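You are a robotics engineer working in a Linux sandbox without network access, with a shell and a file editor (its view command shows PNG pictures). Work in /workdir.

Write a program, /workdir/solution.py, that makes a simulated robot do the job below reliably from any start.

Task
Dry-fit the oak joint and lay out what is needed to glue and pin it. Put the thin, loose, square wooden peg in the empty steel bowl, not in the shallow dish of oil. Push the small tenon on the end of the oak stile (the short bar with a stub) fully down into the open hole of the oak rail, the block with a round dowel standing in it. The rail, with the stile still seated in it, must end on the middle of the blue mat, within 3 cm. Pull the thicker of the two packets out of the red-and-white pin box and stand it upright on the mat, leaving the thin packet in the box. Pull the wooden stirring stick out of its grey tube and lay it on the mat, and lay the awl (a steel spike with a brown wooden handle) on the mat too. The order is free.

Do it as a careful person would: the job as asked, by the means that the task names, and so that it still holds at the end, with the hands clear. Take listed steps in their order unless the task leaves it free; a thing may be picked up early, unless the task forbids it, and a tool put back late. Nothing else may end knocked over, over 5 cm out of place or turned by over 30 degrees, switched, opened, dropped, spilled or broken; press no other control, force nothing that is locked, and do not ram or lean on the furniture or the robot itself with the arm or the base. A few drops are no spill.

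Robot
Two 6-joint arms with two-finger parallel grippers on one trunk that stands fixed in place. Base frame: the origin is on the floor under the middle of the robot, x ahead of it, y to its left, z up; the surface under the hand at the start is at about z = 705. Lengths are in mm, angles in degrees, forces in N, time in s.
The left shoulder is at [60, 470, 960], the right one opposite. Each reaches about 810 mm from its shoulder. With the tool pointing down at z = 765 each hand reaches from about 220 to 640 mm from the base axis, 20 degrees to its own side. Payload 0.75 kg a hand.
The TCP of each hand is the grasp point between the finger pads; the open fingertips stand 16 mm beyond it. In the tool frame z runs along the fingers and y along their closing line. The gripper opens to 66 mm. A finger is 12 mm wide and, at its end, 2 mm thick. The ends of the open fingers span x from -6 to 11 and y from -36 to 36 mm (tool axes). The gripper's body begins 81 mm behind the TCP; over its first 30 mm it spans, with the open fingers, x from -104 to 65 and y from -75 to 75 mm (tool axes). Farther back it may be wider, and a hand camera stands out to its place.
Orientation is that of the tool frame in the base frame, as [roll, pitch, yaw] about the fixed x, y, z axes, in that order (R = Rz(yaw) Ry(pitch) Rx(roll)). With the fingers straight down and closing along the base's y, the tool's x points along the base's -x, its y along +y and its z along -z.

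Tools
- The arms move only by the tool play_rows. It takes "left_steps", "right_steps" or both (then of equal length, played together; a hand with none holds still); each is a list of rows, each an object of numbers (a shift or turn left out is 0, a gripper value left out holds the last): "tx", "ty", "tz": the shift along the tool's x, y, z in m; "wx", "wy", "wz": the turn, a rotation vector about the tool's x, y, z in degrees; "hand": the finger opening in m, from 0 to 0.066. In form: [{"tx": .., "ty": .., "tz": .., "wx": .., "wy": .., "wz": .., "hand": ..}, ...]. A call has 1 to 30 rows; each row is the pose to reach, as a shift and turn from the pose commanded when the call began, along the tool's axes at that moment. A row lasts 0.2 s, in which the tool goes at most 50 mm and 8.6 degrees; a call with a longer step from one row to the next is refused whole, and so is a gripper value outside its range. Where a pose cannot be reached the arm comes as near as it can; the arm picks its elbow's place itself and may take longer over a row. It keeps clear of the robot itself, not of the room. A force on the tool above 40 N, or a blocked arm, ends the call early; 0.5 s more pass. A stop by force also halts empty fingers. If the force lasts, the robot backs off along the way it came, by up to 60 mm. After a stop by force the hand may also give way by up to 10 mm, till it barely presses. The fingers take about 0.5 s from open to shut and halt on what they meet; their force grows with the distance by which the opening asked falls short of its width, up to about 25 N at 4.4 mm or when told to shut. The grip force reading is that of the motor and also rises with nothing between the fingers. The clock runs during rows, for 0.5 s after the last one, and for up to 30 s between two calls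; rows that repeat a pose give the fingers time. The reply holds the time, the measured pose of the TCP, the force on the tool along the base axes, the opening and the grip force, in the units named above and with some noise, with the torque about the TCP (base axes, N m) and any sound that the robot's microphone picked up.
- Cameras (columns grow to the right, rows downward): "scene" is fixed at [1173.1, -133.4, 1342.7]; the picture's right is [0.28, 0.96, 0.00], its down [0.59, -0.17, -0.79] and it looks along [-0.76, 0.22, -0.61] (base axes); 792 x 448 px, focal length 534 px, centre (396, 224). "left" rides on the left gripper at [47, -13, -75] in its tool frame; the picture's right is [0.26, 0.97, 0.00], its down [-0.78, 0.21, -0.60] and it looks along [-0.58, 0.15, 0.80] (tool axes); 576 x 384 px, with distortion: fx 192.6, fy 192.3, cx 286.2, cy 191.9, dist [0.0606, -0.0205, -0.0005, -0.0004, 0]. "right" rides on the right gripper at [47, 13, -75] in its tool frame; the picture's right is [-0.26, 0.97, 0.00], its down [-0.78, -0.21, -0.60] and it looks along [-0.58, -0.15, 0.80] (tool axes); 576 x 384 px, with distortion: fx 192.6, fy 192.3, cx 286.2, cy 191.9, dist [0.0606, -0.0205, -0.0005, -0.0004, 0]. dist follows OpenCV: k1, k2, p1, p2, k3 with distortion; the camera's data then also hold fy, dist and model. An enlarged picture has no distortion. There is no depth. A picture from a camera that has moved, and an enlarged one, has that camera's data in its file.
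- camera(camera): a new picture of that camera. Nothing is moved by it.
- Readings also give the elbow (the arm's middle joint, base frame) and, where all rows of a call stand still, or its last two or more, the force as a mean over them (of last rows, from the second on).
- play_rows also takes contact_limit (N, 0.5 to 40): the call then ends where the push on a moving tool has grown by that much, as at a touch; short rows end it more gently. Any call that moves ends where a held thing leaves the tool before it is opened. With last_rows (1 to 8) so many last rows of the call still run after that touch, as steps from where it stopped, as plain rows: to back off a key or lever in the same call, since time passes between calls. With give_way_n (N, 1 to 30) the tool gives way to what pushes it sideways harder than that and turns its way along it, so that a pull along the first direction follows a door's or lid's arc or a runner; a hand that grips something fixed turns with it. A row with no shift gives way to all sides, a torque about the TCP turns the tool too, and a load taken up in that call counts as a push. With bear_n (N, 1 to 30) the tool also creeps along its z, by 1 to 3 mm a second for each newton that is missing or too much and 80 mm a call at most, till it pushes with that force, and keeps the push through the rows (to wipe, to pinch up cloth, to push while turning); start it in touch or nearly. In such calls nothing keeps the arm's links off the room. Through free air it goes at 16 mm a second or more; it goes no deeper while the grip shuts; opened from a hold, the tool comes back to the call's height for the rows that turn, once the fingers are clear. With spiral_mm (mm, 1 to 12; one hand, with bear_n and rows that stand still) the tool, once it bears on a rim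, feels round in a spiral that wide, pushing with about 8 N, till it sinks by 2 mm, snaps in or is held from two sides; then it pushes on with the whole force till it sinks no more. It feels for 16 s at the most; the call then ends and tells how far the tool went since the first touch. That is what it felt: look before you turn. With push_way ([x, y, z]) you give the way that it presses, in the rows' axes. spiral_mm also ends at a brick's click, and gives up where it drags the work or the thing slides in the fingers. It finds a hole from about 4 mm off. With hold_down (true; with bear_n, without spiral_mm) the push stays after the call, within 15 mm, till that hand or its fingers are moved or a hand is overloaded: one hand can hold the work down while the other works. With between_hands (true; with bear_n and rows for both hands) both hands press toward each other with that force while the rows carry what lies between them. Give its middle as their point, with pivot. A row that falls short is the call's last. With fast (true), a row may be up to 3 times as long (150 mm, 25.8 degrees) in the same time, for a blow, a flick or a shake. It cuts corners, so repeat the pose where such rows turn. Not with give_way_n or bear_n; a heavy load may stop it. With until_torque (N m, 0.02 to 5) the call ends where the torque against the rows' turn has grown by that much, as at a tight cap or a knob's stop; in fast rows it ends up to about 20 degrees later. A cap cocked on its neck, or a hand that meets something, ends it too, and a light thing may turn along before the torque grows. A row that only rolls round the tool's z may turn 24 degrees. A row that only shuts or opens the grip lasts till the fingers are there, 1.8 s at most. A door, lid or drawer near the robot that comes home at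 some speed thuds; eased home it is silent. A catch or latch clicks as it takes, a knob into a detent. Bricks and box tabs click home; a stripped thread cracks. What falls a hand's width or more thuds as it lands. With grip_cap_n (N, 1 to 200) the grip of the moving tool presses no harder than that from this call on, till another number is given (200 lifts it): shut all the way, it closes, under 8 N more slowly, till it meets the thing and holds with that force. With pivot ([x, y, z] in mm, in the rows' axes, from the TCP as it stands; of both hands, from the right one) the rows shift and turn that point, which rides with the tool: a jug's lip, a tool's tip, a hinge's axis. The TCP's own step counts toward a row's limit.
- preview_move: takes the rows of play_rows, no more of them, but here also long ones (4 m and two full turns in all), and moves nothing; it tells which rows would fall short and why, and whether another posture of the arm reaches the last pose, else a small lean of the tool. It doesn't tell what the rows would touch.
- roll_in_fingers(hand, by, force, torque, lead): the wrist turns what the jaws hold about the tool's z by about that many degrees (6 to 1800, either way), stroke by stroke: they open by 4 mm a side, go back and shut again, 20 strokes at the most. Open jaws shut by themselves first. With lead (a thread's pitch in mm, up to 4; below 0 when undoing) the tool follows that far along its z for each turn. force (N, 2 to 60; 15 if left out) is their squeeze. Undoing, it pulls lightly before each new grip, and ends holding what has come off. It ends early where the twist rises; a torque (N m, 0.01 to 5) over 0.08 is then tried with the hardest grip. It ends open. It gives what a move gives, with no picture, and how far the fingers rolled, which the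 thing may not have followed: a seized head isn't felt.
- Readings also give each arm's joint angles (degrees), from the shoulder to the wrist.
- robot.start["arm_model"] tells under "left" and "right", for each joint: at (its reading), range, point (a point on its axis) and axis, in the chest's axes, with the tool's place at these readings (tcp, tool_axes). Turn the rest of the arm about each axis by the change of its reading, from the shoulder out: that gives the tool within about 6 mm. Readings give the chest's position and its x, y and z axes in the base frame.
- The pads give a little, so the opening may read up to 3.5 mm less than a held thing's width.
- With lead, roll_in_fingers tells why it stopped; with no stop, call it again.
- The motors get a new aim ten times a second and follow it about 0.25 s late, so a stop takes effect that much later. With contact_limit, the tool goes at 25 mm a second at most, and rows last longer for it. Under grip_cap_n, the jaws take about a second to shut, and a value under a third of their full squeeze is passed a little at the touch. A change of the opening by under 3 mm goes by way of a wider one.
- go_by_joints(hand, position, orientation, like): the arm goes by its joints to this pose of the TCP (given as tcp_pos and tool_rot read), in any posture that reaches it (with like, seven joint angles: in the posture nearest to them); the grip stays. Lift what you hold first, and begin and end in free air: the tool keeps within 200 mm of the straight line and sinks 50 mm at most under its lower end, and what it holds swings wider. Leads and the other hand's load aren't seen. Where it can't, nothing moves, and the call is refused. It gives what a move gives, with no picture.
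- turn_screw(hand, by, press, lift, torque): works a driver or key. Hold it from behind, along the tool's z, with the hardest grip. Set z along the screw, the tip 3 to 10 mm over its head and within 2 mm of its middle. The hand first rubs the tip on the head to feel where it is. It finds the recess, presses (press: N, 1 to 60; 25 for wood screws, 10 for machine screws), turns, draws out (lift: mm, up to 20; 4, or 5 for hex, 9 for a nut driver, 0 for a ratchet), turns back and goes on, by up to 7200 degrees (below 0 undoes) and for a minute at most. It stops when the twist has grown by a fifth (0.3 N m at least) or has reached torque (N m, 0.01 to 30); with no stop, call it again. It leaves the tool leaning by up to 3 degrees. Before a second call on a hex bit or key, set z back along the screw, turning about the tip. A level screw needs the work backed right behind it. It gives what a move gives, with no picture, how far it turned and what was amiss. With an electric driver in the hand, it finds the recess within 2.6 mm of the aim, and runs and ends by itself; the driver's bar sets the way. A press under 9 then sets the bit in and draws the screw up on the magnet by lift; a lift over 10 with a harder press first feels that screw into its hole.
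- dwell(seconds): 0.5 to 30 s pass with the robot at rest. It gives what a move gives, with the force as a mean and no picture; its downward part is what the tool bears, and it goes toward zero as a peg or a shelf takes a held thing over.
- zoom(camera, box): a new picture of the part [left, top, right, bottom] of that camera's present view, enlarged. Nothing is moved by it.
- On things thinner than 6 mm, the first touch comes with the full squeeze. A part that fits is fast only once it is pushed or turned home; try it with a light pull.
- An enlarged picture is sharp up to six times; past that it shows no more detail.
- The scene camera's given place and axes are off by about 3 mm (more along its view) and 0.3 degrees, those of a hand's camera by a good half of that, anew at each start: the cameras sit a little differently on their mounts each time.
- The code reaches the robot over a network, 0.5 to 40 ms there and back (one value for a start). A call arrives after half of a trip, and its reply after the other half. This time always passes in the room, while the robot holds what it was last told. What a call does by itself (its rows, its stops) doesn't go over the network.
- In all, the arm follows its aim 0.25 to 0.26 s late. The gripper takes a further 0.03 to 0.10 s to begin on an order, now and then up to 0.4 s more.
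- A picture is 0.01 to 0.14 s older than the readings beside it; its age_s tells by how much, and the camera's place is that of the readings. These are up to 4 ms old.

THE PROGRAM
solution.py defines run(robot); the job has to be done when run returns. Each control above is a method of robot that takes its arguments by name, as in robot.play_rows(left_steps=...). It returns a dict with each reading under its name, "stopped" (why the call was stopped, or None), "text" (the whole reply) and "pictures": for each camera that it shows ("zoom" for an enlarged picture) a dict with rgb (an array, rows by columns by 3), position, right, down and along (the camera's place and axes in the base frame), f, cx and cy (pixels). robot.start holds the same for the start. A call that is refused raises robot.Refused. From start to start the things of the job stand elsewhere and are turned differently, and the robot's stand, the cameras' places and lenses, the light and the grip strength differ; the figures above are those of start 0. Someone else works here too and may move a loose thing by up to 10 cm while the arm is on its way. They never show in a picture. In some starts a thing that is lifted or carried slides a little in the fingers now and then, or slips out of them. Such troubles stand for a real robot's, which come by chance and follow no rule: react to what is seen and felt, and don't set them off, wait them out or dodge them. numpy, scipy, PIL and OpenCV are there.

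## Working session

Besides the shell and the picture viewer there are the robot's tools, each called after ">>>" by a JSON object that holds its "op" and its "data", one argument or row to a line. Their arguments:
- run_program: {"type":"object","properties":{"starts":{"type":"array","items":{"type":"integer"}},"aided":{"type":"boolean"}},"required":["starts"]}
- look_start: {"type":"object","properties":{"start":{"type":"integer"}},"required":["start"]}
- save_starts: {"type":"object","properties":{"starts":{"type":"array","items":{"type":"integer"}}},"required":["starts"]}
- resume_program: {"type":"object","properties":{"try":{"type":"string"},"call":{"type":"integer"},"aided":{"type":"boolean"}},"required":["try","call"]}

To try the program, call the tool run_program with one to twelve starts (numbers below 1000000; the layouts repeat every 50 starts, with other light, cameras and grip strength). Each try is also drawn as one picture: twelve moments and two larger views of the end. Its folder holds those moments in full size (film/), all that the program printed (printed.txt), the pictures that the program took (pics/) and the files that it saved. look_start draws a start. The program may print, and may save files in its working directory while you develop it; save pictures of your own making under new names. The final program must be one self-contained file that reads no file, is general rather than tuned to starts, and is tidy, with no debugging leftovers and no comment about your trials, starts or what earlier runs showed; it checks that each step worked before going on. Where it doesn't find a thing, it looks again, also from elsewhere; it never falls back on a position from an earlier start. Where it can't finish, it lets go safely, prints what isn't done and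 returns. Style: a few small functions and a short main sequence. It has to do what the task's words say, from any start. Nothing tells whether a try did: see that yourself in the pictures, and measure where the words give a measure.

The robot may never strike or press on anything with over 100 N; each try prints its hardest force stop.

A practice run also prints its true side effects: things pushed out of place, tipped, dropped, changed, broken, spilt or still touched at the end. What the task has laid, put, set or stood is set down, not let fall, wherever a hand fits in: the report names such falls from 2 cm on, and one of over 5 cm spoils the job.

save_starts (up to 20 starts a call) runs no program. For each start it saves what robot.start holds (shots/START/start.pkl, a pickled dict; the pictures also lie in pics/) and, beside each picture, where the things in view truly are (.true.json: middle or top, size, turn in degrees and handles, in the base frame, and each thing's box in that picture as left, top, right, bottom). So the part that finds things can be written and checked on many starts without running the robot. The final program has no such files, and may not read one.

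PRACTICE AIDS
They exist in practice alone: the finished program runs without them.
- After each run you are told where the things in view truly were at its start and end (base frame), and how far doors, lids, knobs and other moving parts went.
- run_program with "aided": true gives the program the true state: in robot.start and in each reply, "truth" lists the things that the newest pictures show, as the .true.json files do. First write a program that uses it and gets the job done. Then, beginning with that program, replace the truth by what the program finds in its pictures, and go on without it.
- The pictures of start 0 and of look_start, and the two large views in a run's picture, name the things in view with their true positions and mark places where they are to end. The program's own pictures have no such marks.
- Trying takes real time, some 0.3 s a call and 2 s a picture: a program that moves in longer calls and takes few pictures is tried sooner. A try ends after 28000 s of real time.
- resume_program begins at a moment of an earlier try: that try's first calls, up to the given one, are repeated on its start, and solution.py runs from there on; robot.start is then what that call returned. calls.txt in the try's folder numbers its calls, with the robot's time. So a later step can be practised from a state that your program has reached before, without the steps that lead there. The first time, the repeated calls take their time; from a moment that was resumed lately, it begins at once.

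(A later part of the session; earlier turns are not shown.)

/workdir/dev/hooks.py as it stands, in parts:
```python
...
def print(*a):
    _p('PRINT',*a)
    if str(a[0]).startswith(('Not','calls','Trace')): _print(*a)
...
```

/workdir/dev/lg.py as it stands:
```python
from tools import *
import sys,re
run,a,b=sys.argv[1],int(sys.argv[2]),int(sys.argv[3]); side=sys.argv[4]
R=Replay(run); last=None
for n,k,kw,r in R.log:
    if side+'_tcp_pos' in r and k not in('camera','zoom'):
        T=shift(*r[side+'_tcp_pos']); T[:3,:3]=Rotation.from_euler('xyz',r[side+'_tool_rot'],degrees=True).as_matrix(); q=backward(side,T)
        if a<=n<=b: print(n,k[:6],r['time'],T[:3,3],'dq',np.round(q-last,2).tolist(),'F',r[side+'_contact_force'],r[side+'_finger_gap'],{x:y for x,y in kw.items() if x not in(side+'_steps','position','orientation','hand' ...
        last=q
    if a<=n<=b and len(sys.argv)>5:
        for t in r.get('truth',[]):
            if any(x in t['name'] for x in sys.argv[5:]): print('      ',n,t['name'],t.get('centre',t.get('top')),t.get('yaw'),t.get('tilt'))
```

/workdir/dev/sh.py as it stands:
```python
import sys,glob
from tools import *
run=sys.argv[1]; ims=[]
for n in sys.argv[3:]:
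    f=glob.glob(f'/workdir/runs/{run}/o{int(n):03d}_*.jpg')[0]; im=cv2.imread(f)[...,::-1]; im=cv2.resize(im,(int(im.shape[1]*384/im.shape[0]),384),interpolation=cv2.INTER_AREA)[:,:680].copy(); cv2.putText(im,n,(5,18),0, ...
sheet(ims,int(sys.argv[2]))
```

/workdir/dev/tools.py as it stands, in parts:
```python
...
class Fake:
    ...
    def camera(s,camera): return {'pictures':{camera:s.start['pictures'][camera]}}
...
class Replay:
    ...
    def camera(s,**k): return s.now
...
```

```bash
cd /workdir/runs/012_start2; grep -v " look " dbg.txt | awk -F'[][ ]' '$2>=158' | grep -v "settle\|track" | cut -c1-200 | head -120
```

```text
[158 289s]     fingers 66 -> 66.0
[160 289s] GRIP packet left w 44 grace 0 [600.7 117.4 802.1] lean 45 toward 1 x -180 q [ 42.8  53.3  67.4 -56.6  34.7  82.7] site [-26.4   0.   50.1] 0.7s
[162 302s]     travel right miss [-1.1 -1.  -1.3] [ 0.  -0.1 -0.4] at [ 298.9 -471.  1038.7] lead [ 0.  -1.3 -0.1 -0.3  0.5 -0.1] F [12.7, 2.1, 3.3] 
[164 309s]     travel left miss [-1.2  0.4 -1.2] [ 0.  -0.3  0.2] at [560.6 117.3 839.7] lead [ 0.2 -0.3 -0.  -0.4 -0.3  0.1] F [4.0, -2.1, 4.1] 
[168 315s]     slide left miss [-0.6  0.6 -1.2] [-0.1 -0.  -0.1] at [580.1 118.1 820.6] lead [-0.1 -0.2 -1.3  0.1  0.1 -0.4] F [-13.1, 12.0, 5.5] 
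[175 323s]     slide left miss [-1.  -1.  -0.3] [-0.  -0.   0.4] at [599.4 116.8 801.8] lead [-0.3 -0.3 -1.  -0.1 -0.4 -0.4] F [-14.5, 13.7, 5.2] 
[176 329s]     fingers 0 -> 45.9
[177 332s]     slide left miss [ -3.6   1.7 -12.6] [ 0.4 -1.2 -0.1] at [597.5 118.4 888.6] lead [-0.1 -3.8 -1.6 -0.6  0.3  0. ] F [-0.1, 0.7, -14.4] 
[179 332s]   best box 0.43 [761.6  19.7 742.5] 91 2.1s [122.6 -77.3 -86.5]
[179 332s]   best thin packet 0.43 [644.7 127.4 763.4] 4 0.4s [-16.3  55.4 -85.6]
[179 332s]   best thin packet 0.45 [657.2 147.6 759. ] 108 1.0s [ -3.8  75.6 -90. ]
[179 332s] PLACE packet True 1 [590.5 -56.7 752. ] -45 hand [570.  -35.1 798.8] lean 50 toward -46 x 137 0.2s
[181 347s]     travel left miss [ -4.2   0.9 -10. ] [ 0.2 -1.  -0.7] at [565.8 -34.3 843.7] lead [-0.  -1.  -1.2  0.5 -0.8 -0.1] F [-13.4, 12.3, 0.9] 
[183 347s]   best box 0.60 [568.8 -63.5 746.5] 137 1.9s [-14.2  18.5 -39.5]
[186 347s]   best stile 0.25 [ 606.1 -185.6  781.5] 27 0.7s [1.1 4.4 0.5]
[186 347s]   best stile 0.11 [ 602.9 -145.8  724. ] 146 0.8s [ -2.1  44.2 -57. ]
[187 362s]     slide left miss [-0.9 -0.2  0.1] [ 0.1 -0.2 -0.2] at [570.6 -35.2 812.1] lead [-0.3 -0.4 -1.   0.8 -0.1 -0.2] F [-24.4, 24.9, 6.7] 
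[189 362s]   best thin packet 0.54 [568.9 -95.1 766.9] 138 0.4s [-17.1  20.9 -30.1]
[189 362s]   best thin packet 0.48 [ 740.3 -186.4  759. ] 138 1.0s [154.3 -70.4 -38. ]
[194 374s]     slide left miss [ 2.5 -3.5 14.3] [-0.1  1.   0.2] at [568.4 -31.5 808.4] lead [-0.6  0.8 -0.3  7.3 -0.7 -7.5] F [-12.0, 8.1, 23.2] 
[195 376s]     fingers 60 -> 59.9
[196 379s]     slide left miss [4.  4.6 3.7] [0.8 0.3 0.3] at [541.3   8.3 841.2] lead [-0.2 -2.7 -0.1 -2.   0.3  2. ] F [8.2, -14.0, -12.5] 
[197 381s]     fingers 66 -> 65.5
[199 381s] GRIP stick left w 16 grace 0 [470.7 243.  845.3] lean 51 toward 1 x 2 q [  43.1   22.9  121.9 -103.6   30.8  -44.1] site [-35.4  -0.  -17.4] 0.8s
[202 398s]     travel left miss [-2.  -0.7 -1.8] [ 0.5  0.7 -0.3] at [426.  241.8 878.2] lead [ 0.2  0.2  0.1 -0.5  0.1  0.6] F [1.7, -2.5, 4.9] 
[205 398s]   best box 0.44 [ 689.  -210.4  746.5] 126 2.9s [  97.  -120.4  -21.5]
[206 407s]     slide left miss [-0.6 -1.6 -1.9] [0.3 0.4 0.3] at [448.1 241.2 861.3] lead [-0.2 -0.1 -0.7 -0.5  0.1  0.1] F [-8.1, 6.4, 5.0] 
[213 414s]     slide left miss [-0.8 -1.6 -1.5] [-0.1  0.1 -0.3] at [469.6 241.6 844. ] lead [-0.4 -0.2 -0.7 -0.6 -0.5  0.5] F [-9.3, 8.2, 5.4] 
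[216 417s]     fingers 0 -> 14.8
[217 420s]     slide left miss [-0.1 -0.2  1.1] [ 0.1 -0.3  0.3] at [489.9 243.9 980.4] lead [-0.2 -2.1 -0.9  0.4  0.4 -0.7] F [-1.0, 0.2, -9.2] 
[219 420s] PLACE stick False 1 [350. -60. 708.] -90 hand [349.8 -26.5 727.9] lean 30 toward -90 x 90 0.3s
[221 430s]     travel left miss [0.  0.7 1.7] [-0.1 -0.2  0. ] at [349.8 -25.8 784.7] lead [-0.2 -1.9  0.2  0.4 -0.6 -0.4] F [7.9, -11.7, -3.1] 
[226 430s]   best packet 0.61 [583.2 -68.8 752. ] 50 1.7s [ -7.8  -4.8 -19. ]
[227 440s]     slide left miss [ 1.3 -0.3  0.5] [ 0.5  0.1 -0. ] at [351.4 -27.1 742. ] lead [-0.2 -0.2 -0.9  0.5  0.1 -0.5] F [-8.9, 11.5, 6.7] 
[231 444s]     slide left miss [ 1.  -1.5  1.5] [ 0.6  0.2 -0. ] at [351.2 -28.7 728.4] lead [ 0.  -0.2 -1.   0.3  0.3 -0.5] F [-6.8, 11.2, 8.4] 
[232 446s]     fingers 32 -> 31.8
[233 448s]     slide left miss [ 1.2 -0.4  3.5] [ 0.3  0.3 -0.2] at [352.1  -2.3 779.9] lead [-0.2 -2.6  0.  -0.1  0.4  0. ] F [9.3, -13.2, -9.0] 
[234 449s]     fingers 66 -> 65.8
[238 458s]     travel left miss [-1.2  0.9 -0.5] [ 0.4  0.  -0. ] at [ 298.8  470.9 1039.5] lead [-0.4 -1.2  0.1  0.1  0.2 -0. ] F [11.7, -1.3, 3.3] 
[242 458s]   best box 0.59 [592.7 -85.8 746.5] 135 3.9s [  0.7   4.2 -21.5]
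[242 458s]   best thin packet 0.75 [558.2 -73.9 767. ] 136 1.0s [ -6.8  10.1 -14. ]
[242 458s] GRIP stick right w 16 grace 0 [ 352.1 -114.5  723.3] lean 7 toward 90 x -90 q [ 47.3  41.3  97.6  10.4  36.4 -48.8] site [53.   0.  15.3] 0.3s
[244 473s]     travel right miss [-1.2 -0.2  0.2] [-0.1 -0.1  0.1] at [ 350.9 -121.9  777.9] lead [-0.  -0.  -0.   0.4 -0.3 -0.4] F [1.3, 1.4, 5.9] 
[248 479s]     slide right miss [0.7 1.  0.5] [-0.1  0.2  0.1] at [ 352.7 -117.2  751.5] lead [ 0.2 -0.2 -0.8  0.2 -0.2  0. ] F [-7.4, -8.8, 5.7] 
[253 486s]     slide right miss [0.8 1.3 1.1] [-0.2  0.3  0.1] at [ 352.9 -113.3  724.3] lead [ 0.1 -0.1 -0.8  0.1 -0.2 -0.1] F [-8.4, -12.7, 10.9] 
[256 489s]     fingers 0 -> 14.7
[257 492s]     slide right miss [ 2.9 -0.6  1.8] [-0.6 -0.1 -0.3] at [ 353.6 -113.7  861. ] lead [-0.1 -2.6 -0.7  0.2  0.1 -0.2] F [-0.1, 1.5, -9.0] 
[259 492s] PLACE stick True 1 [ 632.2 -246.6  712. ] -150 hand [ 587.4 -272.9  728.1] lean 8 toward 32 x -150 0.1s
[261 501s]     travel right miss [-0.9 -0.6  0.8] [-0.1 -0.   0. ] at [ 586.5 -273.5  783.9] lead [-0.2 -0.1 -0.2  0.1 -0.2 -0.1] F [3.4, 1.2, 5.0] 
[267 510s]     slide right miss [ 0.3 -0.   1.1] [ 0.1  0.1 -0.2] at [ 588.7 -272.6  741.8] lead [-0.1 -0.3 -0.8  0.  -0.4 -0.2] F [-17.9, -6.1, 6.6] 
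[271 516s]     slide right miss [-1.  -0.2  2.5] [ 0.1 -0.1  0.1] at [ 587.4 -272.8  728. ] lead [ 0.2  0.  -0.5 -0.2 -0.5 -0. ] F [-18.0, -8.1, 10.1] 
[272 518s]     fingers 32 -> 31.8
[273 520s]     slide right miss [ 0.6 -1.1  1.8] [-0.4  0.2  0.2] at [ 581.5 -276.3  784.2] lead [-0.2 -2.9 -0.1  0.1  0.4 -0.1] F [19.0, 6.9, -7.7] 
[274 521s]     fingers 66 -> 65.8
[276 521s] GRIP awl left w 37 grace 0 [729.9 353.3 732.8] lean 42 toward -19 x 161 q [  9.   64.2  58.1  21.3  17.3 -29.1] site [-32.1  -0.   10.4] 2.5s
[277 531s]     travel right miss [-0.6 -0.  -1.3] [-0.1 -0.   0.1] at [ 299.4 -470.  1038.7] lead [-0.4 -1.3 -0.1  0.1  0.4 -0. ] F [12.8, 2.0, 3.5] 
[279 537s]     travel left miss [-2.9  0.5 -1.7] [ 0.1 -0.3 -0.2] at [692.4 365.6 772.2] lead [ 0.1 -0.1 -0.5  0.3 -0.1 -0.1] F [3.6, 0.1, 4.6] 
[283 542s]     slide left miss [-1.9 -0.3 -2.5] [ 0.1 -0.6  0.1] at [711.1 358.3 751.4] lead [ 0.  -0.3 -1.   1.3  0.  -1.3] F [-20.0, 1.9, 6.5] 
[290 551s]     slide left miss [-1.5 -0.1 -1.2] [ 0.2 -0.4 -0.1] at [729.2 352.5 731.8] lead [ 0.1 -0.3 -1.2  0.7  0.2 -0.5] F [-23.4, 3.0, 7.0] 
[292 553s]     fingers 0 -> 35.1
[293 555s]     slide left miss [-0.5  1.7  0.9] [ 0.   0.1 -0.1] at [731.4 353.8 783.7] lead [-0.  -3.1 -0.3 -0.6  0.4  0.8] F [24.1, -2.7, -11.5] 
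[295 555s] PLACE awl False 1 [410.  -30.  720.1] 150 hand [437.4 -46.1 729.7] lean 41 toward -30 x 150 0.7s
[297 566s]     travel left miss [-1.4  1.1 -2.6] [ 0.  -0.3 -0. ] at [436.  -45.  782.1] lead [ 0.1 -0.6 -0.   0.  -0.3 -0.1] F [-1.5, 2.3, 4.3] 
[302 566s]   best thin packet 0.40 [ 583.4 -123.2  767. ] 121 0.6s [ 18.4 -39.2 -14. ]
[302 566s]   best thin packet 0.57 [ 739.2 -247.3  759. ] 150 1.3s [ 174.2 -163.3  -22. ]
[303 580s]     slide left miss [-0.4 -0.5 -1.1] [-0.1 -0.1  0.1] at [436.7 -46.2 741.1] lead [-0.2 -0.6 -0.7 -0.5 -0.3  0.3] F [-8.4, 15.5, 7.0] 
[306 585s]     slide left miss [ 1.2 -0.8  2.7] [-0.2  0.3  0.1] at [438.8 -46.9 729.8] lead [-0.1 -0.2 -0.9  0.1 -0.1 -0. ] F [-10.1, 15.1, 10.5] 
[307 586s]     fingers 53 -> 53.5
[308 588s]     slide left miss [ 1.2 -1.4  4.4] [-0.1  0.5  0.1] at [410.  -29.9 774.6] lead [ 0.2 -2.9  0.2  0.   0.2 -0.1] F [8.9, -15.1, -9.3] 
[309 589s]     fingers 66 -> 66.3
[311 589s] GRIP awl right w 37 grace 0 [441.9 -51.1 728.6] lean 27 toward -17 x 145 q [ 55.5  57.2  66.6 -31.7  53.3 109.4] site [-36.8   0.8   5.9] 0.8s
[313 601s]     travel left miss [-0.9  0.9  0.8] [ 0.1 -0.1 -0. ] at [ 299.1  470.9 1040.8] lead [-0.1 -1.1  0.1  0.1 -0.1  0. ] F [11.5, -2.0, 5.4] 
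[315 608s]     travel right miss [-0.4 -0.4  0.6] [ 0.   0.1 -0.1] at [417.2 -44.2 778. ] lead [ 0.1 -0.2 -0.1 -0.  -0.3 -0.1] F [1.5, 2.5, 6.3] 
[318 608s]   best packet 0.40 [584.5 -69.1 756. ] 152 0.6s [ -6.5  -5.1 -15. ]
[318 608s]   best packet 0.48 [369.5  22.6 748. ] 134 1.5s [-221.5   86.6  -23. ]
[319 617s]     slide right miss [-0.4  1.1  1.1] [ 0.3 -0.1 -0.2] at [429.  -46.4 754.5] lead [-0.2 -0.2 -1.  -0.1 -0.1 -0.4] F [-10.5, -14.3, 6.2] 
[323 624s]     slide right miss [0.4 1.3 1.1] [ 0.3 -0.3 -0.1] at [442.4 -50.1 729.6] lead [-0.2 -0.3 -0.8 -0.5 -0.1  0.1] F [-11.9, -14.6, 7.1] 
[326 627s]     fingers 0 -> 34.9
[327 628s]     slide right miss [-2.   0.  -1.2] [-0.3 -0.4 -0.4] at [440.7 -51.3 777.3] lead [ 0.1 -3.3  0.3 -0.3  0.1 -0.3] F [12.8, 16.9, -9.6] 
[329 628s] PLACE awl True 1 [ 652.4 -286.9  724.1] -165 hand [ 687.9 -277.9  731.5] lean 29 toward 29 x -168 0.3s
[331 640s]     travel right miss [-1.3 -1.1  0. ] [ 0.  -0.1  0.2] at [ 686.6 -279.   786.5] lead [ 0.2 -0.2 -1.2  0.  -0.4  0.2] F [-21.5, -6.0, 3.5] 
[333 640s]   best thin packet 0.00 [ 593.7 -103.6  767. ] 133 0.4s [ 28.7 -19.6 -14. ]
[333 640s]   best thin packet 0.22 [ 670.5 -329.8  759. ] -3 0.9s [ 105.5 -245.8  -22. ]
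[337 652s]     slide right miss [0.2 0.6 1. ] [-0.  -0.1  0. ] at [ 688.6 -277.4  746.6] lead [ 0.1 -0.5 -0.6  0.4 -0.6 -0.4] F [-11.7, -2.3, 4.0] 
[342 659s]     slide right miss [ 0.4 -0.5  1.6] [-0.1  0.  -0.2] at [ 688.8 -278.5  732.3] lead [-0.2 -0.3 -0.4  0.4 -0.6 -0.5] F [-19.9, -4.3, 9.2] 
[343 660s]     fingers 53 -> 52.8
[344 662s]     slide right miss [ 2.4 -1.5  2.8] [-0.   0.6  0.1] at [ 668.5 -289.9  783.7] lead [-0.2 -3.2  0.2  0.1 -0.3 -0.1] F [24.6, 6.1, -6.6] 
[345 663s]     fingers 66 -> 65.9
[349 672s]     travel right miss [-1.2  0.3 -0.1] [ 0.  -0.2 -0.2] at [ 298.8 -469.7 1039.9] lead [-0.4 -1.2  0.1 -0.   0.  -0.3] F [12.0, 1.2, 2.9] 
[353 672s]   best thin packet 0.61 [563.9 -80.2 767. ] 136 1.0s [ -1.1   3.8 -13. ]
[353 672s]   best thin packet 0.57 [ 684.2 -454.   759. ] 12 1.9s [ 119.2 -370.   -21. ]
[353 672s] GRIP packet right w 44 grace 0 [588.  -30.5 802.5] lean 30 toward 46 x -134 q [ 37.6  63.7  38.9   7.1  48.3 -10.1] site [32.3  0.  50.4] 1.3s
[355 688s]     travel right miss [-1.4 -0.4  1.6] [-0.  -0.2 -0.2] at [567.6 -50.7 851.8] lead [ 0.1 -0.1 -0.1  0.2 -0.6 -0.5] F [3.4, 1.7, 5.3] 
[358 688s]   best rail 0.41 [799.9 366.  725. ] -177 1.9s [164.9 531.   -4. ]
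[358 688s]   best thin packet 0.39 [554.7 -96.3 767. ] 131 0.6s [-10.3 -12.3 -13. ]
[358 688s]   best thin packet 0.46 [ 618.4 -156.4  763. ] 141 1.5s [ 53.4 -72.4 -17. ]
[359 700s]     slide right miss [ 1.8  3.9 16.9] [-0.3  1.6  0.6] at [580.4 -37.1 843.7] lead [-0.   1.  -0.8  0.2  0.4  0.2] F [-19.8, -15.2, 9.3] 
[361 700s]   best box 0.37 [ 799.7 -163.9  742.5] 107 1.7s [204.7 -77.9 -29.5]
[361 700s]   best thin packet 0.39 [ 581.9 -120.   767. ] 134 0.4s [ 13.9 -43.  -19. ]
[361 700s]   best thin packet 0.41 [ 665.6 -122.1  763. ] 114 0.9s [ 97.6 -45.1 -23. ]
[366 714s]     slide right miss [ 4.1 13.4 34.6] [-0.   3.7  0.7] at [592.5 -17.6 837.1] lead [-0.5  3.2  1.  -0.2  0.6  1.2] F [-25.0, -16.4, 22.7] 
[368 716s] PRINT the right arm was stopped: stopped in row 4 (right hand): the force on the tool passed its limit at 40 N (the readings are from after the stop); the commanded pose is now the measured
[369 718s]     slide right miss [ 0.1 -0.3  0.5] [-0.1 -0.1 -0.1] at [576.5 -31.5 870.1] lead [-0.2 -3.4  0.3  0.2 -0.5 -0.3] F [24.9, 20.2, -2.9] 
[371 724s]     travel right miss [-0.5 -0.3 -0.8] [ 0.   0.1 -0. ] at [ 299.5 -470.3 1039.2] lead [-0.1 -1.2 -0.1 -0.2  0.4  0.2] F [13.0, 0.5, 3.5] 
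[375 724s]   best rail 0.69 [ 637.8 -161.2  729. ] 44 3.1s [-0.2  2.8  0. ]
[375 724s]   best stile 0.48 [ 608.7 -189.   780. ] -63 0.9s [ 0.7  4.  -1. ]
[375 724s]   best stile 0.27 [821.9 328.3 725. ] 93 1.5s [213.9 521.3 -56. ]
[376 739s]     travel right miss [ 1.4  0.2 -0.2] [0.1 0.5 0.1] at [ 341.4 -169.8 1009.8] lead [ 0.1  0.  -1.   0.1  0.2  0.1] F [-10.8, -11.5, -4.3] 
[378 739s]   best awl 0.48 [747.3 -93.4 720.1] 29 1.1s [ 92.3 198.6  -4.9]
[378 739s]   best stile 0.52 [ 609.1 -188.7  779.2] 0 1.2s [ 1.1  4.3 -1.8]
[378 739s]   best stile 0.27 [821.9 328.3 725. ] 93 3.2s [213.9 521.3 -56. ]
[378 739s] GRIP packet right w 44 grace 2.5 [588.3 -30.9 802.5] lean 30 toward 46 x -134 q [37.5 63.5 39.2  7.1 48.  -9.8] site [32.3  0.  50.4] 2.3s
[379 754s]     travel right miss [-0.2 -1.5  0.2] [ 0.   0.1 -0.1] at [569.  -52.1 850.4] lead [-0.1 -0.2 -0.3  0.2 -0.1 -0.1] F [2.9, 2.7, 4.6] 
[382 754s]   best rail 0.42 [805.8 367.3 725. ] -167 2.0s [167.8 531.3  -4. ]
[382 754s]   best box 0.37 [ 801.5 -168.9  742.5] 107 3.1s [203.5 -83.9 -25.5]
[383 767s]     slide right miss [ 2.3  1.8 16. ] [-0.4  1.5  0.3] at [580.8 -39.4 842.8] lead [ 0.1  1.2 -1.2  0.3  0.5 -0.1] F [-19.0, -15.9, 11.2] 
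[385 767s]   best box 0.38 [ 756.7 -197.3  742.5] 141 2.0s [ 155.7 -115.3  -26.5]
[391 779s] PRINT the right arm was stopped: stopped in row 2 (right hand): the force on the tool passed its limit at 40 N (the readings are from after the stop); the commanded pose is now the measured
[392 780s]     slide right miss [0.2 0.3 1.5] [-0.3  0.1 -0. ] at [575.5 -49.2 876.9] lead [-0.3 -3.3  0.3  0.5 -0.4 -0.5] F [25.1, 19.0, -1.9] 
[394 786s]     travel right miss [-1.8 -0.3 -0.4] [-0.2  0.1 -0. ] at [ 298.2 -470.3 1039.6] lead [-0.2 -1.1 -0.1 -0.1  0.3  0.1] F [12.2, 0.6, 3.3] 
```

```bash
cd /workdir/dev; export OMP_NUM_THREADS=1 OPENBLAS_NUM_THREADS=1; ls ../runs/012_start2/o1[67]*; grep " look " ../runs/012_start2/dbg.txt | awk -F'[][ ]' '$2>=164 && $2<=180' | cut -c1-260;  python3 lg.py 012_start2 168 179 left box packet strip | cut -c1-200; python3 sh.py 012_start2 2 169 170 178 179
```

```text
../runs/012_start2/o160_right.jpg
../runs/012_start2/o165_left.jpg
../runs/012_start2/o166_scene.jpg
../runs/012_start2/o167_left.jpg
../runs/012_start2/o169_scene.jpg
../runs/012_start2/o170_left.jpg
../runs/012_start2/o178_scene.jpg
../runs/012_start2/o179_left.jpg
[167 309s] look 165 left f193 3.1s mat:0.81/0.22[-0.   3.4 -0.2] rail:0.70/0.22[0.5 4.4 0.2] box:0.68/0.43[-0.8  4.   0.8] thin :0.72/0.46[-0.8  4.4 -0.1] awl:0.54/0.97[-2.5  6.1 -0.9] packe:0.88/0.63[-1.  4. -0.]
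[167 309s] look 166 scene f2600 3.1s bowl:0.89/0.33[-0.8  3.1 -0.4] box:0.76/0.76[-0.8  4.   0.8] thin :0.75/0.61[-0.8  4.4 -0.1] peg:0.69/1.00[0.1 3.  1.1] packe:0.74/0.53[-1.  4. -0.]
[167 309s] look 167 left f395 3.1s mat:0.79/0.16[-0.   3.4 -0.2] box:0.85/0.45[-0.8  4.   0.8] thin :0.76/0.57[-0.8  4.4 -0.1] awl:0.70/0.33[-2.5  6.1 -0.9] packe:0.74/0.63[-1.  4. -0.]
[170 315s] look 169 scene f2600 2.2s bowl:0.84/0.30[-0.8  3.1 -0.4] box:0.74/0.74[-0.9  4.   0.8] thin :0.75/0.61[-0.9  4.6 -0. ] peg:0.67/0.92[0.1 3.1 1.1] packe:0.79/0.50[-1.1  4.1  0. ]
[170 315s] look 170 left f389 2.2s box:0.82/0.41[-0.9  4.   0.8] thin :0.66/0.48[-0.9  4.6 -0. ] awl:0.77/0.19[-2.4  6.  -0.9] packe:0.71/0.63[-1.1  4.1  0. ]
[179 332s] look 178 scene f2360 2.2s bowl:0.88/0.49[-0.9  3.2 -0.4] box:0.29/0.47[ -0.    7.  -86.2] thin :0.32/0.43[ -2.1   7.7 -86.1] awl:0.51/0.42[-2.7  6.1 -0.9] peg:0.69/1.00[-0.1  3.2  1.1] packe:0.47/0.78[-5.7  5.7 -0.8]
[179 332s] look 179 left f353 2.2s thin :0.19/0.23[ -2.1   7.7 -86.1] awl:0.61/0.27[-2.7  6.1 -0.9] packe:0.55/0.75[-5.7  5.7 -0.8]
168 play_r 314.9 [575.7 102.3 818.2] dq [-1.42, 4.57, -4.33, -1.0, -1.2, -0.53] F [-13.1, 12.0, 5.5] 66.0 {}  []
       168 thick pin packet [628.0, 114.0, 752.0] -90.0 0
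       168 thin pin packet [660.0, 75.0, 763.0] -90.0 0
       168 panel pin box [640.0, 100.0, 742.0] -90.0 0
       169 thick pin packet [628.0, 114.0, 752.0] -90.0 0
       169 thin pin packet [660.0, 75.0, 763.0] -90.0 0
       169 panel pin box [640.0, 100.0, 742.0] -90.0 0
       170 thick pin packet [628.0, 114.0, 752.0] -90.0 0
       170 thin pin packet [660.0, 75.0, 763.0] -90.0 0
       170 panel pin box [640.0, 100.0, 742.0] -90.0 0
171 play_r 319.2 [577.   99.8 819.5] dq [0.19, 0.42, -1.03, 0.35, 0.64, -0.46] F [-13.1, 14.4, 5.2] 59.8 {}  []
       171 thick pin packet [628.0, 114.0, 752.0] -90.0 0
       171 thin pin packet [660.0, 75.0, 763.0] -90.0 0
       171 panel pin box [640.0, 100.0, 742.0] -90.0 0
172 play_r 320.0 [575.7 100.7 822.4] dq [-0.0, -0.69, 0.81, -0.3, -0.26, 0.78] F [12.9, -13.4, -8.5] 59.8 {}  []
       172 thick pin packet [628.0, 114.0, 752.0] -90.0 0
       172 thin pin packet [660.0, 75.0, 763.0] -90.0 0
       172 panel pin box [640.0, 100.0, 742.0] -90.0 0
173 play_r 320.7 [575.1  99.9 821. ] dq [-0.03, 0.03, 0.14, 0.2, -0.46, -0.44] F [2.5, -3.6, 4.7] 59.8 {}  []
       173 thick pin packet [628.0, 114.0, 752.0] -90.0 0
       173 thin pin packet [660.0, 75.0, 763.0] -90.0 0
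       173 panel pin box [640.0, 100.0, 742.0] -90.0 0
174 play_r 321.5 [575.  102.4 816.4] dq [-0.09, 0.39, 0.12, -0.32, 0.15, 0.52] F [-11.3, 12.5, 4.1] 59.8 {}  []
       174 thick pin packet [628.0, 114.0, 752.0] -90.0 0
       174 panel pin box [640.0, 100.0, 742.0] -90.0 0
       174 thin pin packet [660.0, 75.0, 763.0] -90.0 0
175 play_r 323.2 [594.4 100.6 799.2] dq [-1.29, 4.8, -5.98, 1.39, -0.29, -2.19] F [-14.5, 13.7, 5.2] 59.8 {}  []
       175 thick pin packet [628.0, 114.0, 752.0] -90.0 0
       175 panel pin box [640.0, 100.0, 742.0] -90.0 0
       175 thin pin packet [660.0, 75.0, 763.0] -90.0 0
176 play_r 329.1 [596.  100.5 798.6] dq [-0.13, 0.25, -0.33, -0.03, -0.18, -0.31] F [-10.4, 9.7, 4.7] 45.9 {}  []
       176 thick pin packet [630.0, 111.0, 752.0] -90.0 0
       176 panel pin box [642.0, 93.0, 742.0] -90.0 0
       176 thin pin packet [663.0, 69.0, 763.0] -89.0 0
177 play_r 331.9 [594.7 103.8 887.6] dq [-0.08, -8.94, -1.63, 11.62, 7.59, -14.22] F [-0.1, 0.7, -14.4] 45.9 {}  []
       177 thick pin packet [627.0, 114.0, 839.0] -90.0 1
       177 panel pin box [639.0, 97.0, 829.0] -90.0 2
       177 thin pin packet [661.0, 72.0, 849.0] -88.0 2
       178 thick pin packet [627.0, 114.0, 839.0] -90.0 1
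       178 panel pin box [639.0, 97.0, 829.0] -89.0 2
       178 thin pin packet [661.0, 72.0, 849.0] -88.0 2
       179 thick pin packet [627.0, 114.0, 839.0] -90.0 1
       179 panel pin box [639.0, 97.0, 829.0] -89.0 2
       179 thin pin packet [661.0, 72.0, 849.0] -88.0 2
```

View /workdir/pics/z.png

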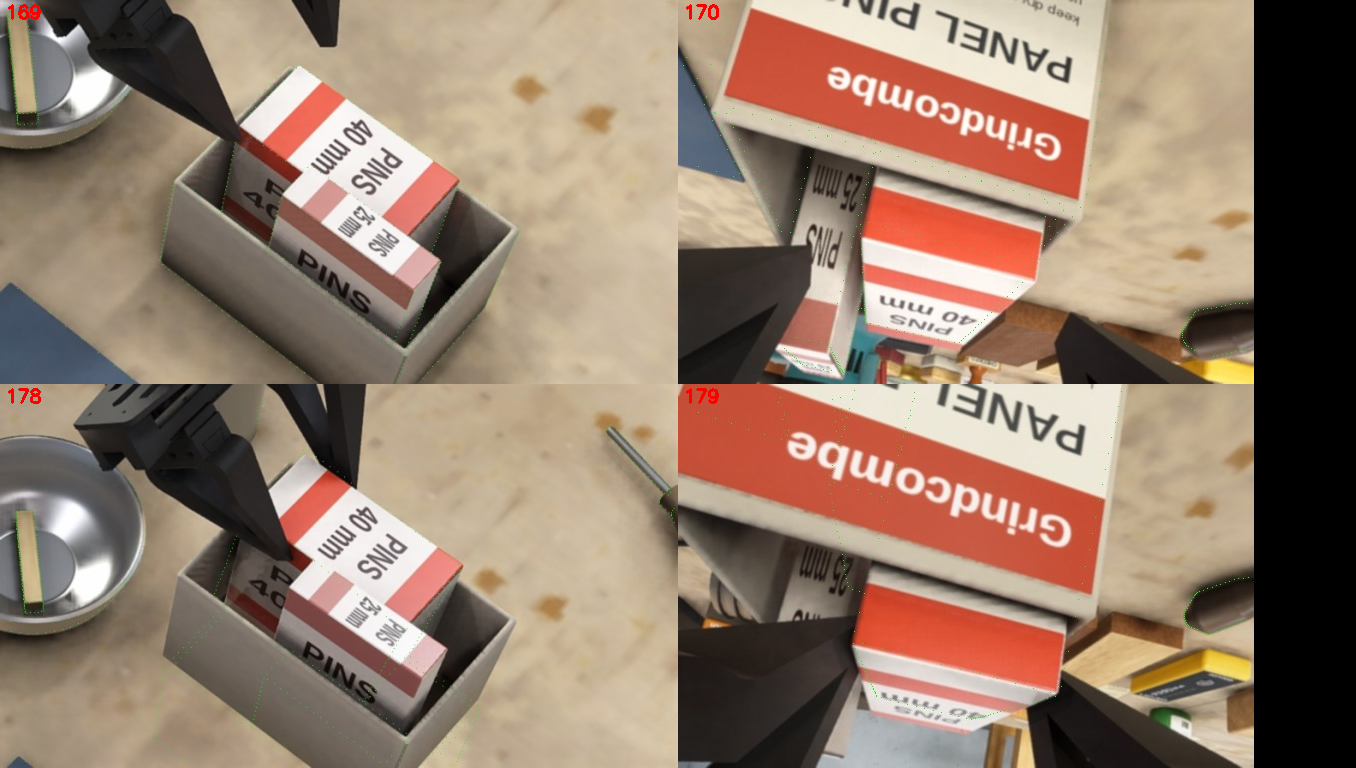

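```bash
cd /workdir/runs; grep -l spiral */calls.txt; grep -h -A1 spiral */calls.txt | cut -c1-300 | head -20; for r in 012_start0 012_start2 012_start5 011_start0 011_start2 011_start5; do echo $r; grep -B2 "PECK" $r/dbg.txt | cut -c1-150 | head -24; done
```

```text
012_start0
[133 252s]       nudge [0.0, 0.7, 0.0] way [ 0.  -0.2 -1.8] cross [0.5 0.3] lead [0.14, -0.04, -0.15] F [-0.8, -2.4, 6.5]
[134 254s]       nudge [-0.0, 1.17, -0.62] way [-1.9 -0.4 -1.2] cross [-1.6 -0.1] lead [0.13, 0.68, -0.2] F [-4.1, -6.0, 12.9]
[134 254s] PECK False
--
[151 271s]       nudge [0.0, 0.67, 0.0] way [ 0.1 -0.6 -1.6] cross [ 0.5 -0.1] lead [-0.02, -0.2, -0.11] F [-3.1, -3.3, 6.9]
[152 272s]       nudge [-0.0, 1.17, -0.63] way [-1.5 -0.8 -1.4] cross [-1.2 -0.4] lead [0.02, 0.65, -0.49] F [-6.7, -6.7, 14.7]
[152 272s] PECK False
--
[169 289s]       nudge [0.0, 0.71, 0.0] way [-0.7 -0.4 -2. ] cross [-0.2  0.2] lead [0.03, -0.08, -0.01] F [1.6, -0.4, 7.5]
[170 290s]       nudge [-0.0, 1.17, -0.63] way [-2.4 -0.2 -1.3] cross [-2.1  0.1] lead [0.06, 0.66, -0.39] F [-6.6, -7.9, 13.2]
[170 290s] PECK False
--
[178 301s]       nudge [0.0, 0.94, 0.0] way [-2.3 -1.3 -1.2] cross [-2. -1.] lead [-0.1, -0.22, -0.49] F [-5.3, -5.5, 5.5]
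[179 302s]       nudge [-0.0, 1.17, -0.62] way [-2.3 -0.4  7.9] cross [-4.4 -2.7] lead [-0.01, -0.3, -0.56] F [-10.1, -9.6, 7.4]
[179 302s] PECK True
012_start2
[120 241s]       nudge [0.0, 0.69, 0.0] way [-0.1 -0.8 -1.6] cross [ 0.4 -0.7] lead [-0.01, -0.24, -0.41] F [-1.9, -2.3, 4.7]
[121 242s]       nudge [-0.0, 1.09, -0.57] way [-1.1 -1.9  0.4] cross [-1.3 -2. ] lead [-0.01, 0.36, -0.65] F [-13.2, -5.1, 9.7]
[121 242s] PECK False
--
[133 256s]       nudge [0.0, 0.82, 0.0] way [-0.7 -0.8 -0. ] cross [-0.7 -0.8] lead [0.06, -0.5, -0.64] F [-9.8, -3.7, 6.8]
[134 258s]       nudge [-0.0, 1.09, -0.57] way [-2.5 -2.3  0.5] cross [-2.7 -2.4] lead [0.02, 0.21, -0.62] F [-12.6, -6.1, 11.6]
[134 258s] PECK False
--
[149 274s]       nudge [0.0, 0.81, 0.0] way [-0.2  1.1  0.4] cross [-0.3  1.1] lead [0.01, -0.43, -0.09] F [0.4, 1.2, 3.8]
[150 276s]       nudge [-0.0, 1.09, -0.57] way [2.1 1.6 9.1] cross [-1.   0.5] lead [0.04, -0.28, -0.51] F [-10.9, -2.9, 6.7]
[150 276s] PECK True
012_start5
[128 243s]       nudge [0.0, 0.29, 0.0] way [-0.2 -0.7 -0.4] cross [-0.1 -0.6] lead [-0.13, -0.68, -0.09] F [-7.2, -6.6, 3.6]
[129 244s]       nudge [-0.0, 1.25, -0.78] way [0.7 0.6 5.5] cross [-1.  -1.1] lead [-0.13, -0.21, -0.66] F [-11.3, -10.7, 6.1]
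[129 244s] PECK False
--
[145 261s]       nudge [0.0, 0.41, 0.0] way [-0.1 -0.  -0.1] cross [-0.1 -0. ] lead [0.01, -0.46, -0.18] F [-3.5, -2.9, 3.7]
[146 263s]       nudge [-0.0, 1.25, -0.77] way [0.5 0.6 6.9] cross [-1.6 -1.5] lead [-0.01, -0.25, -0.48] F [-6.4, -5.7, 4.7]
[146 263s] PECK True
011_start0
[128 246s]       nudge [0.0, 0.47, 0.0] way [-0.1 -0.1  0.1] cross [-0.1 -0.1] lead [0.06, -0.56, 0.07] F [-6.2, -2.2, 5.5]
[129 248s]       nudge [0.0, 1.2, -0.72] way [0.9 0.2 6.3] cross [-1.5 -0.4] lead [0.1, -0.14, -0.58] F [-8.0, -2.9, 7.4]
[129 248s] PECK True
011_start2
011_start5
[116 238s]       nudge [0.0, 0.45, 0.0] way [-1.2 -0.8 -0.8] cross [-1.  -0.6] lead [0.06, -0.62, -0.01] F [0.8, 1.7, 3.3]
[117 240s]       nudge [-0.0, 1.25, -0.77] way [0.3 0.1 8.9] cross [-2.4 -2.7] lead [0.06, -0.56, -0.4] F [-11.5, -12.3, 4.8]
[117 240s] PECK True
```

```bash
cd /workdir/runs; sed -n 120,136p 012_start0/calls.txt | cut -c1-200; awk -F'[][ ]' '$2>=118 && $2<=136' 012_start0/dbg.txt | cut -c1-220
cat > /workdir/solution.py <<'E'
import numpy as np
from scipy.spatial.transform import Rotation
def show(r):
    print(r['time'], r['right_tcp_pos'], r['right_tool_rot'], r['right_contact_force'], r['stopped'], [l for l in r['text'].split('\n') if not l.startswith(('left','right','time','chest'))], [(t['name'],t.get('centre'),t.get('yaw'),t.get('tilt')) for t in r.get('truth',[]) if 'oak' in t['name'] or 'stile' in t['name'] or 'rail' in t['name']])
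def run(robot):
    r=robot.start; show(r)
    R=Rotation.from_euler('xyz',r['right_tool_rot'],degrees=True).as_matrix()
    r=robot.play_rows(right_steps=[{}]*10,bear_n=12,spiral_mm=4,push_way=(-R[2]).tolist()); show(r)
    r=robot.zoom(camera='scene',box=[200,150,464,300]); print([(t['name'],t.get('centre'),t.get('yaw'),t.get('tilt')) for t in r.get('truth',[])])
    r=robot.camera(camera='right')
E
```

```text
120 242.1 s play_rows
121 242.8 s play_rows
122 243.6 s play_rows
123 244.3 s play_rows
124 245.0 s play_rows
125 245.7 s play_rows
126 246.4 s play_rows
127 247.2 s play_rows
128 247.9 s play_rows
129 248.6 s play_rows
130 249.3 s play_rows
131 250.0 s play_rows
132 250.8 s play_rows
133 252.5 s play_rows
134 254.0 s play_rows
135 255.1 s play_rows
136 255.1 s zoom
[119 239s] look 118 scene f1252 1.8s mat:0.98/0.73[-0.1 -2.1  0.1] rail:0.81/0.93[-0.2 -2.3  0.2] stile:0.71/0.92[-0.1 -1.5  0.9] bowl:0.75/0.73[ 0.1 -2.  -0.5] box:0.74/0.53[ 0.  -1.7  0.4] thin :0.62/0.39[-0.3 -1.2 -0.
[119 239s] look 119 right f192 1.8s stile:0.58/0.81[-0.1 -1.5  0.9] thin :0.83/0.30[-0.3 -1.2 -0.1]
[120 242s]       nudge [-0.06, 0.0, 0.0] way [-3.8 -4.9 -9.1] cross [-1.6 -2.5] lead [0.12, -0.27, -0.46] F [-7.0, -8.5, 6.1]
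[121 243s]       nudge [-0.04, 0.0, 0.12] way [-4.2 -5.6 -9.3] cross [-2.  -3.1] lead [0.13, -0.28, -0.35] F [-4.6, -5.0, 6.0]
[122 244s]       nudge [-0.05, 0.0, 0.12] way [-4.5 -5.9 -9.6] cross [-2.2 -3.4] lead [0.07, -0.3, -0.19] F [-2.2, -2.5, 6.0]
[123 244s]       nudge [-0.05, 0.0, 0.12] way [-4.7 -5.6 -9.5] cross [-2.4 -3. ] lead [0.03, -0.35, -0.1] F [-1.5, -1.3, 5.2]
[124 245s]       nudge [-0.02, 0.0, 0.12] way [-5.3 -5.2 -9.7] cross [-2.9 -2.7] lead [0.05, -0.38, 0.04] F [2.7, 3.1, 4.3]
[125 246s]       nudge [0.03, 0.0, 0.12] way [-5.4 -4.8 -9.7] cross [-3.1 -2.2] lead [0.09, -0.41, 0.11] F [1.4, 2.0, 3.1]
[126 246s]       nudge [0.06, 0.0, 0.12] way [-4.9 -3.9 -9.1] cross [-2.7 -1.5] lead [0.13, -0.41, 0.14] F [2.8, 1.4, 3.7]
[127 247s]       nudge [0.07, 0.0, 0.12] way [-4.3 -4.1 -8.7] cross [-2.2 -1.8] lead [0.15, -0.41, 0.25] F [2.1, 1.1, 4.0]
[128 248s]       nudge [0.03, 0.0, 0.12] way [-3.3 -2.9 -7.4] cross [-1.4 -0.9] lead [0.18, -0.43, 0.07] F [4.3, 1.0, 3.3]
[129 249s]       nudge [0.03, 0.0, 0.12] way [-2.7 -2.8 -6.9] cross [-1.  -0.9] lead [0.15, -0.47, 0.15] F [3.7, 2.0, 4.8]
[130 249s]       nudge [0.01, 0.0, 0.12] way [-1.8 -1.9 -5.6] cross [-0.4 -0.4] lead [0.15, -0.51, 0.0] F [2.3, 2.7, 3.1]
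[131 250s]       nudge [0.0, 0.0, 0.08] way [-1.4 -1.9 -5.2] cross [-0.1 -0.5] lead [0.13, -0.53, -0.01] F [2.0, 2.5, 4.2]
[132 251s]       nudge [-0.02, 0.0, 0.05] way [-1.2 -1.7 -4.8] cross [-0.  -0.4] lead [0.11, -0.56, -0.02] F [1.4, 1.4, 5.1]
[133 252s]       nudge [0.0, 0.7, 0.0] way [ 0.  -0.2 -1.8] cross [0.5 0.3] lead [0.14, -0.04, -0.15] F [-0.8, -2.4, 6.5]
[134 254s]       nudge [-0.0, 1.17, -0.62] way [-1.9 -0.4 -1.2] cross [-1.6 -0.1] lead [0.13, 0.68, -0.2] F [-4.1, -6.0, 12.9]
[134 254s] PECK False
[135 255s]     slide right miss [-0.9 -0.5 -1.6] [ 0.1  0.3 -0.1] at [ 533.3 -162.   864.6] lead [ 0.1 -2.8  0.  -0.  -0.1 -0.2] F [9.2, 10.2, -12.9] 
```

>>> {"op": "resume_program", "data": {
  "try": "012_start0",
  "call": 133,
  "aided": true
}}

```text
start 0: the program ran to its end; ended at 270 s after 3 calls; force stops 0; side effects: stile is still touched; picture: runs/013_start0/film.png
truly, at the start (base frame, mm): square oak peg middle [278.0, -131.0, 750.0], turned -86.0 degrees; steel parts dish middle [355.0, 65.0, 728.0], turned 18.0 degrees; tenoned oak stile middle [322.0, -230.0, 720.0], turned -90.0 degrees; rail mortise top [289.0, -142.0, 717.0], turned -90.0 degrees; dowelled oak rail middle [289.0, -102.0, 725.0], turned -90.0 degrees; top side of the mat top [580.0, -160.0, 709.0], turned -90.0 degrees; thick pin packet middle [578.0, 114.0, 752.0], turned -90.0 degrees; stirring stick middle [435.0, 240.0, 808.0], turned -90.0 degrees; marking awl middle [711.0, 263.0, 725.0], turned -164.0 degrees; stick holder middle [420.0, 240.0, 760.0], turned -90.0 degrees; tight dowel middle [289.0, -62.0, 761.0], slid to 0.0 (shut 0.0, open 20.0); thin pin packet middle [610.0, 75.0, 763.0], turned -90.0 degrees; panel pin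 box middle [590.0, 100.0, 742.0], turned -90.0 degrees; non-slip mat middle [580.0, -160.0, 707.0], turned -90.0 degrees
truly, at the end (base frame, mm): square oak peg middle [354.0, 65.0, 717.0], turned 147.0 degrees; steel parts dish middle [355.0, 65.0, 728.0], turned 18.0 degrees; tenoned oak stile middle [535.0, -159.0, 806.0], turned 90.0 degrees; rail mortise top [539.0, -159.0, 721.0], turned 180.0 degrees; dowelled oak rail middle [579.0, -159.0, 729.0], turned 180.0 degrees; thick pin packet middle [578.0, 114.0, 752.0], turned -90.0 degrees; stirring stick middle [435.0, 240.0, 808.0], turned -90.0 degrees; marking awl middle [711.0, 263.0, 725.0], turned -164.0 degrees; tight dowel middle [619.0, -159.0, 765.0], slid to 0.0 (shut 0.0, open 20.0); non-slip mat middle [580.0, -160.0, 707.0], turned -90.0 degrees; thin pin packet middle [610.0, 75.0, 763.0], turned -90.0 degrees; panel pin box middle [590.0, 100.0, 742.0], turned -90.0 degrees; glue brush middle [670.0, -460.0, 713.0], turned 8.0 degrees; orbital sander middle [850.0, 5.0, 771.0], turned -90.0 degrees; stick holder middle [420.0, 240.0, 760.0], turned -90.0 degrees; orbital sander cord middle [880.0, -285.0, 722.0]
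truly, parts that move: tight dowel slides from 0 (shut) to 20 (open) mm: 0 at the start, 0 to 0 on the way, 0 at the end; abrasives drawer slides from 0 (shut) to 380 (open) mm: 0 at the start, 0 to 0 on the way, 0 at the end; marking drawer slides from 0 (shut) to 380 (open) mm: 0 at the start, 0 to 0 on the way, 0 at the end; tapes drawer slides from 0 (shut) to 380 (open) mm: 0 at the start, 0 to 0 on the way, 0 at the end
252.5 [529.4, -146.0, 846.2] [172.1, -76.2, 10.7] [-1.7, -2.3, 7.2] None [] [('square oak peg', [354.0, 65.0, 717.0], 147.0, 90), ('tenoned oak stile', [538.0, -160.0, 806.0], 90.0, 0), ('rail mortise', None, 180.0, None), ('dowelled oak rail', [580.0, -159.0, 729.0], 180.0, 0)]
269.8 [526.3, -144.4, 840.7] [170.9, -78.2, 11.7] [0.0, -0.1, 10.3] None ['the right tool went since the first touch: [-3.1, 1.2, -5.3]'] [('square oak peg', [354.0, 65.0, 717.0], 147.0, 90), ('tenoned oak stile', [535.0, -159.0, 806.0], 90.0, 0), ('rail mortise', None, 180.0, None), ('dowelled oak rail', [579.0, -159.0, 729.0], 180.0, 0)]
[('square oak peg', [354.0, 65.0, 717.0], 147.0, 90), ('steel parts dish', [355.0, 65.0, 728.0], 18.0, 0), ('tenoned oak stile', [535.0, -159.0, 806.0], 90.0, 0), ('rail mortise', None, 180.0, None), ('dowelled oak rail', [579.0, -159.0, 729.0], 180.0, 0), ('top side of the mat', None, -90.0, None), ('thick pin packet', [578.0, 114.0, 752.0], -90.0, 0), ('stirring stick', [435.0, 240.0, 808.0], -90.0, 9), ('marking awl', [711.0, 263.0, 725.0], -164.0, 2), ('tight dowel', [619.0, -159.0, 765.0], None, None), ('non-slip mat', [580.0, -160.0, 707.0], -90.0, 0), ('thin pin packet', [610.0, 75.0, 763.0], -90.0, 0), ('panel pin box', [590.0, 100.0, 742.0], -90.0, 0), ('abrasives drawer', [454.0, -263.0, 551.0], None, None), ('glue brush', [670.0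, -460.0, 713.0], 8.0, 0), ('orbital sander', [850.0, 5.0, 771.0], -90.0, 0)]
```

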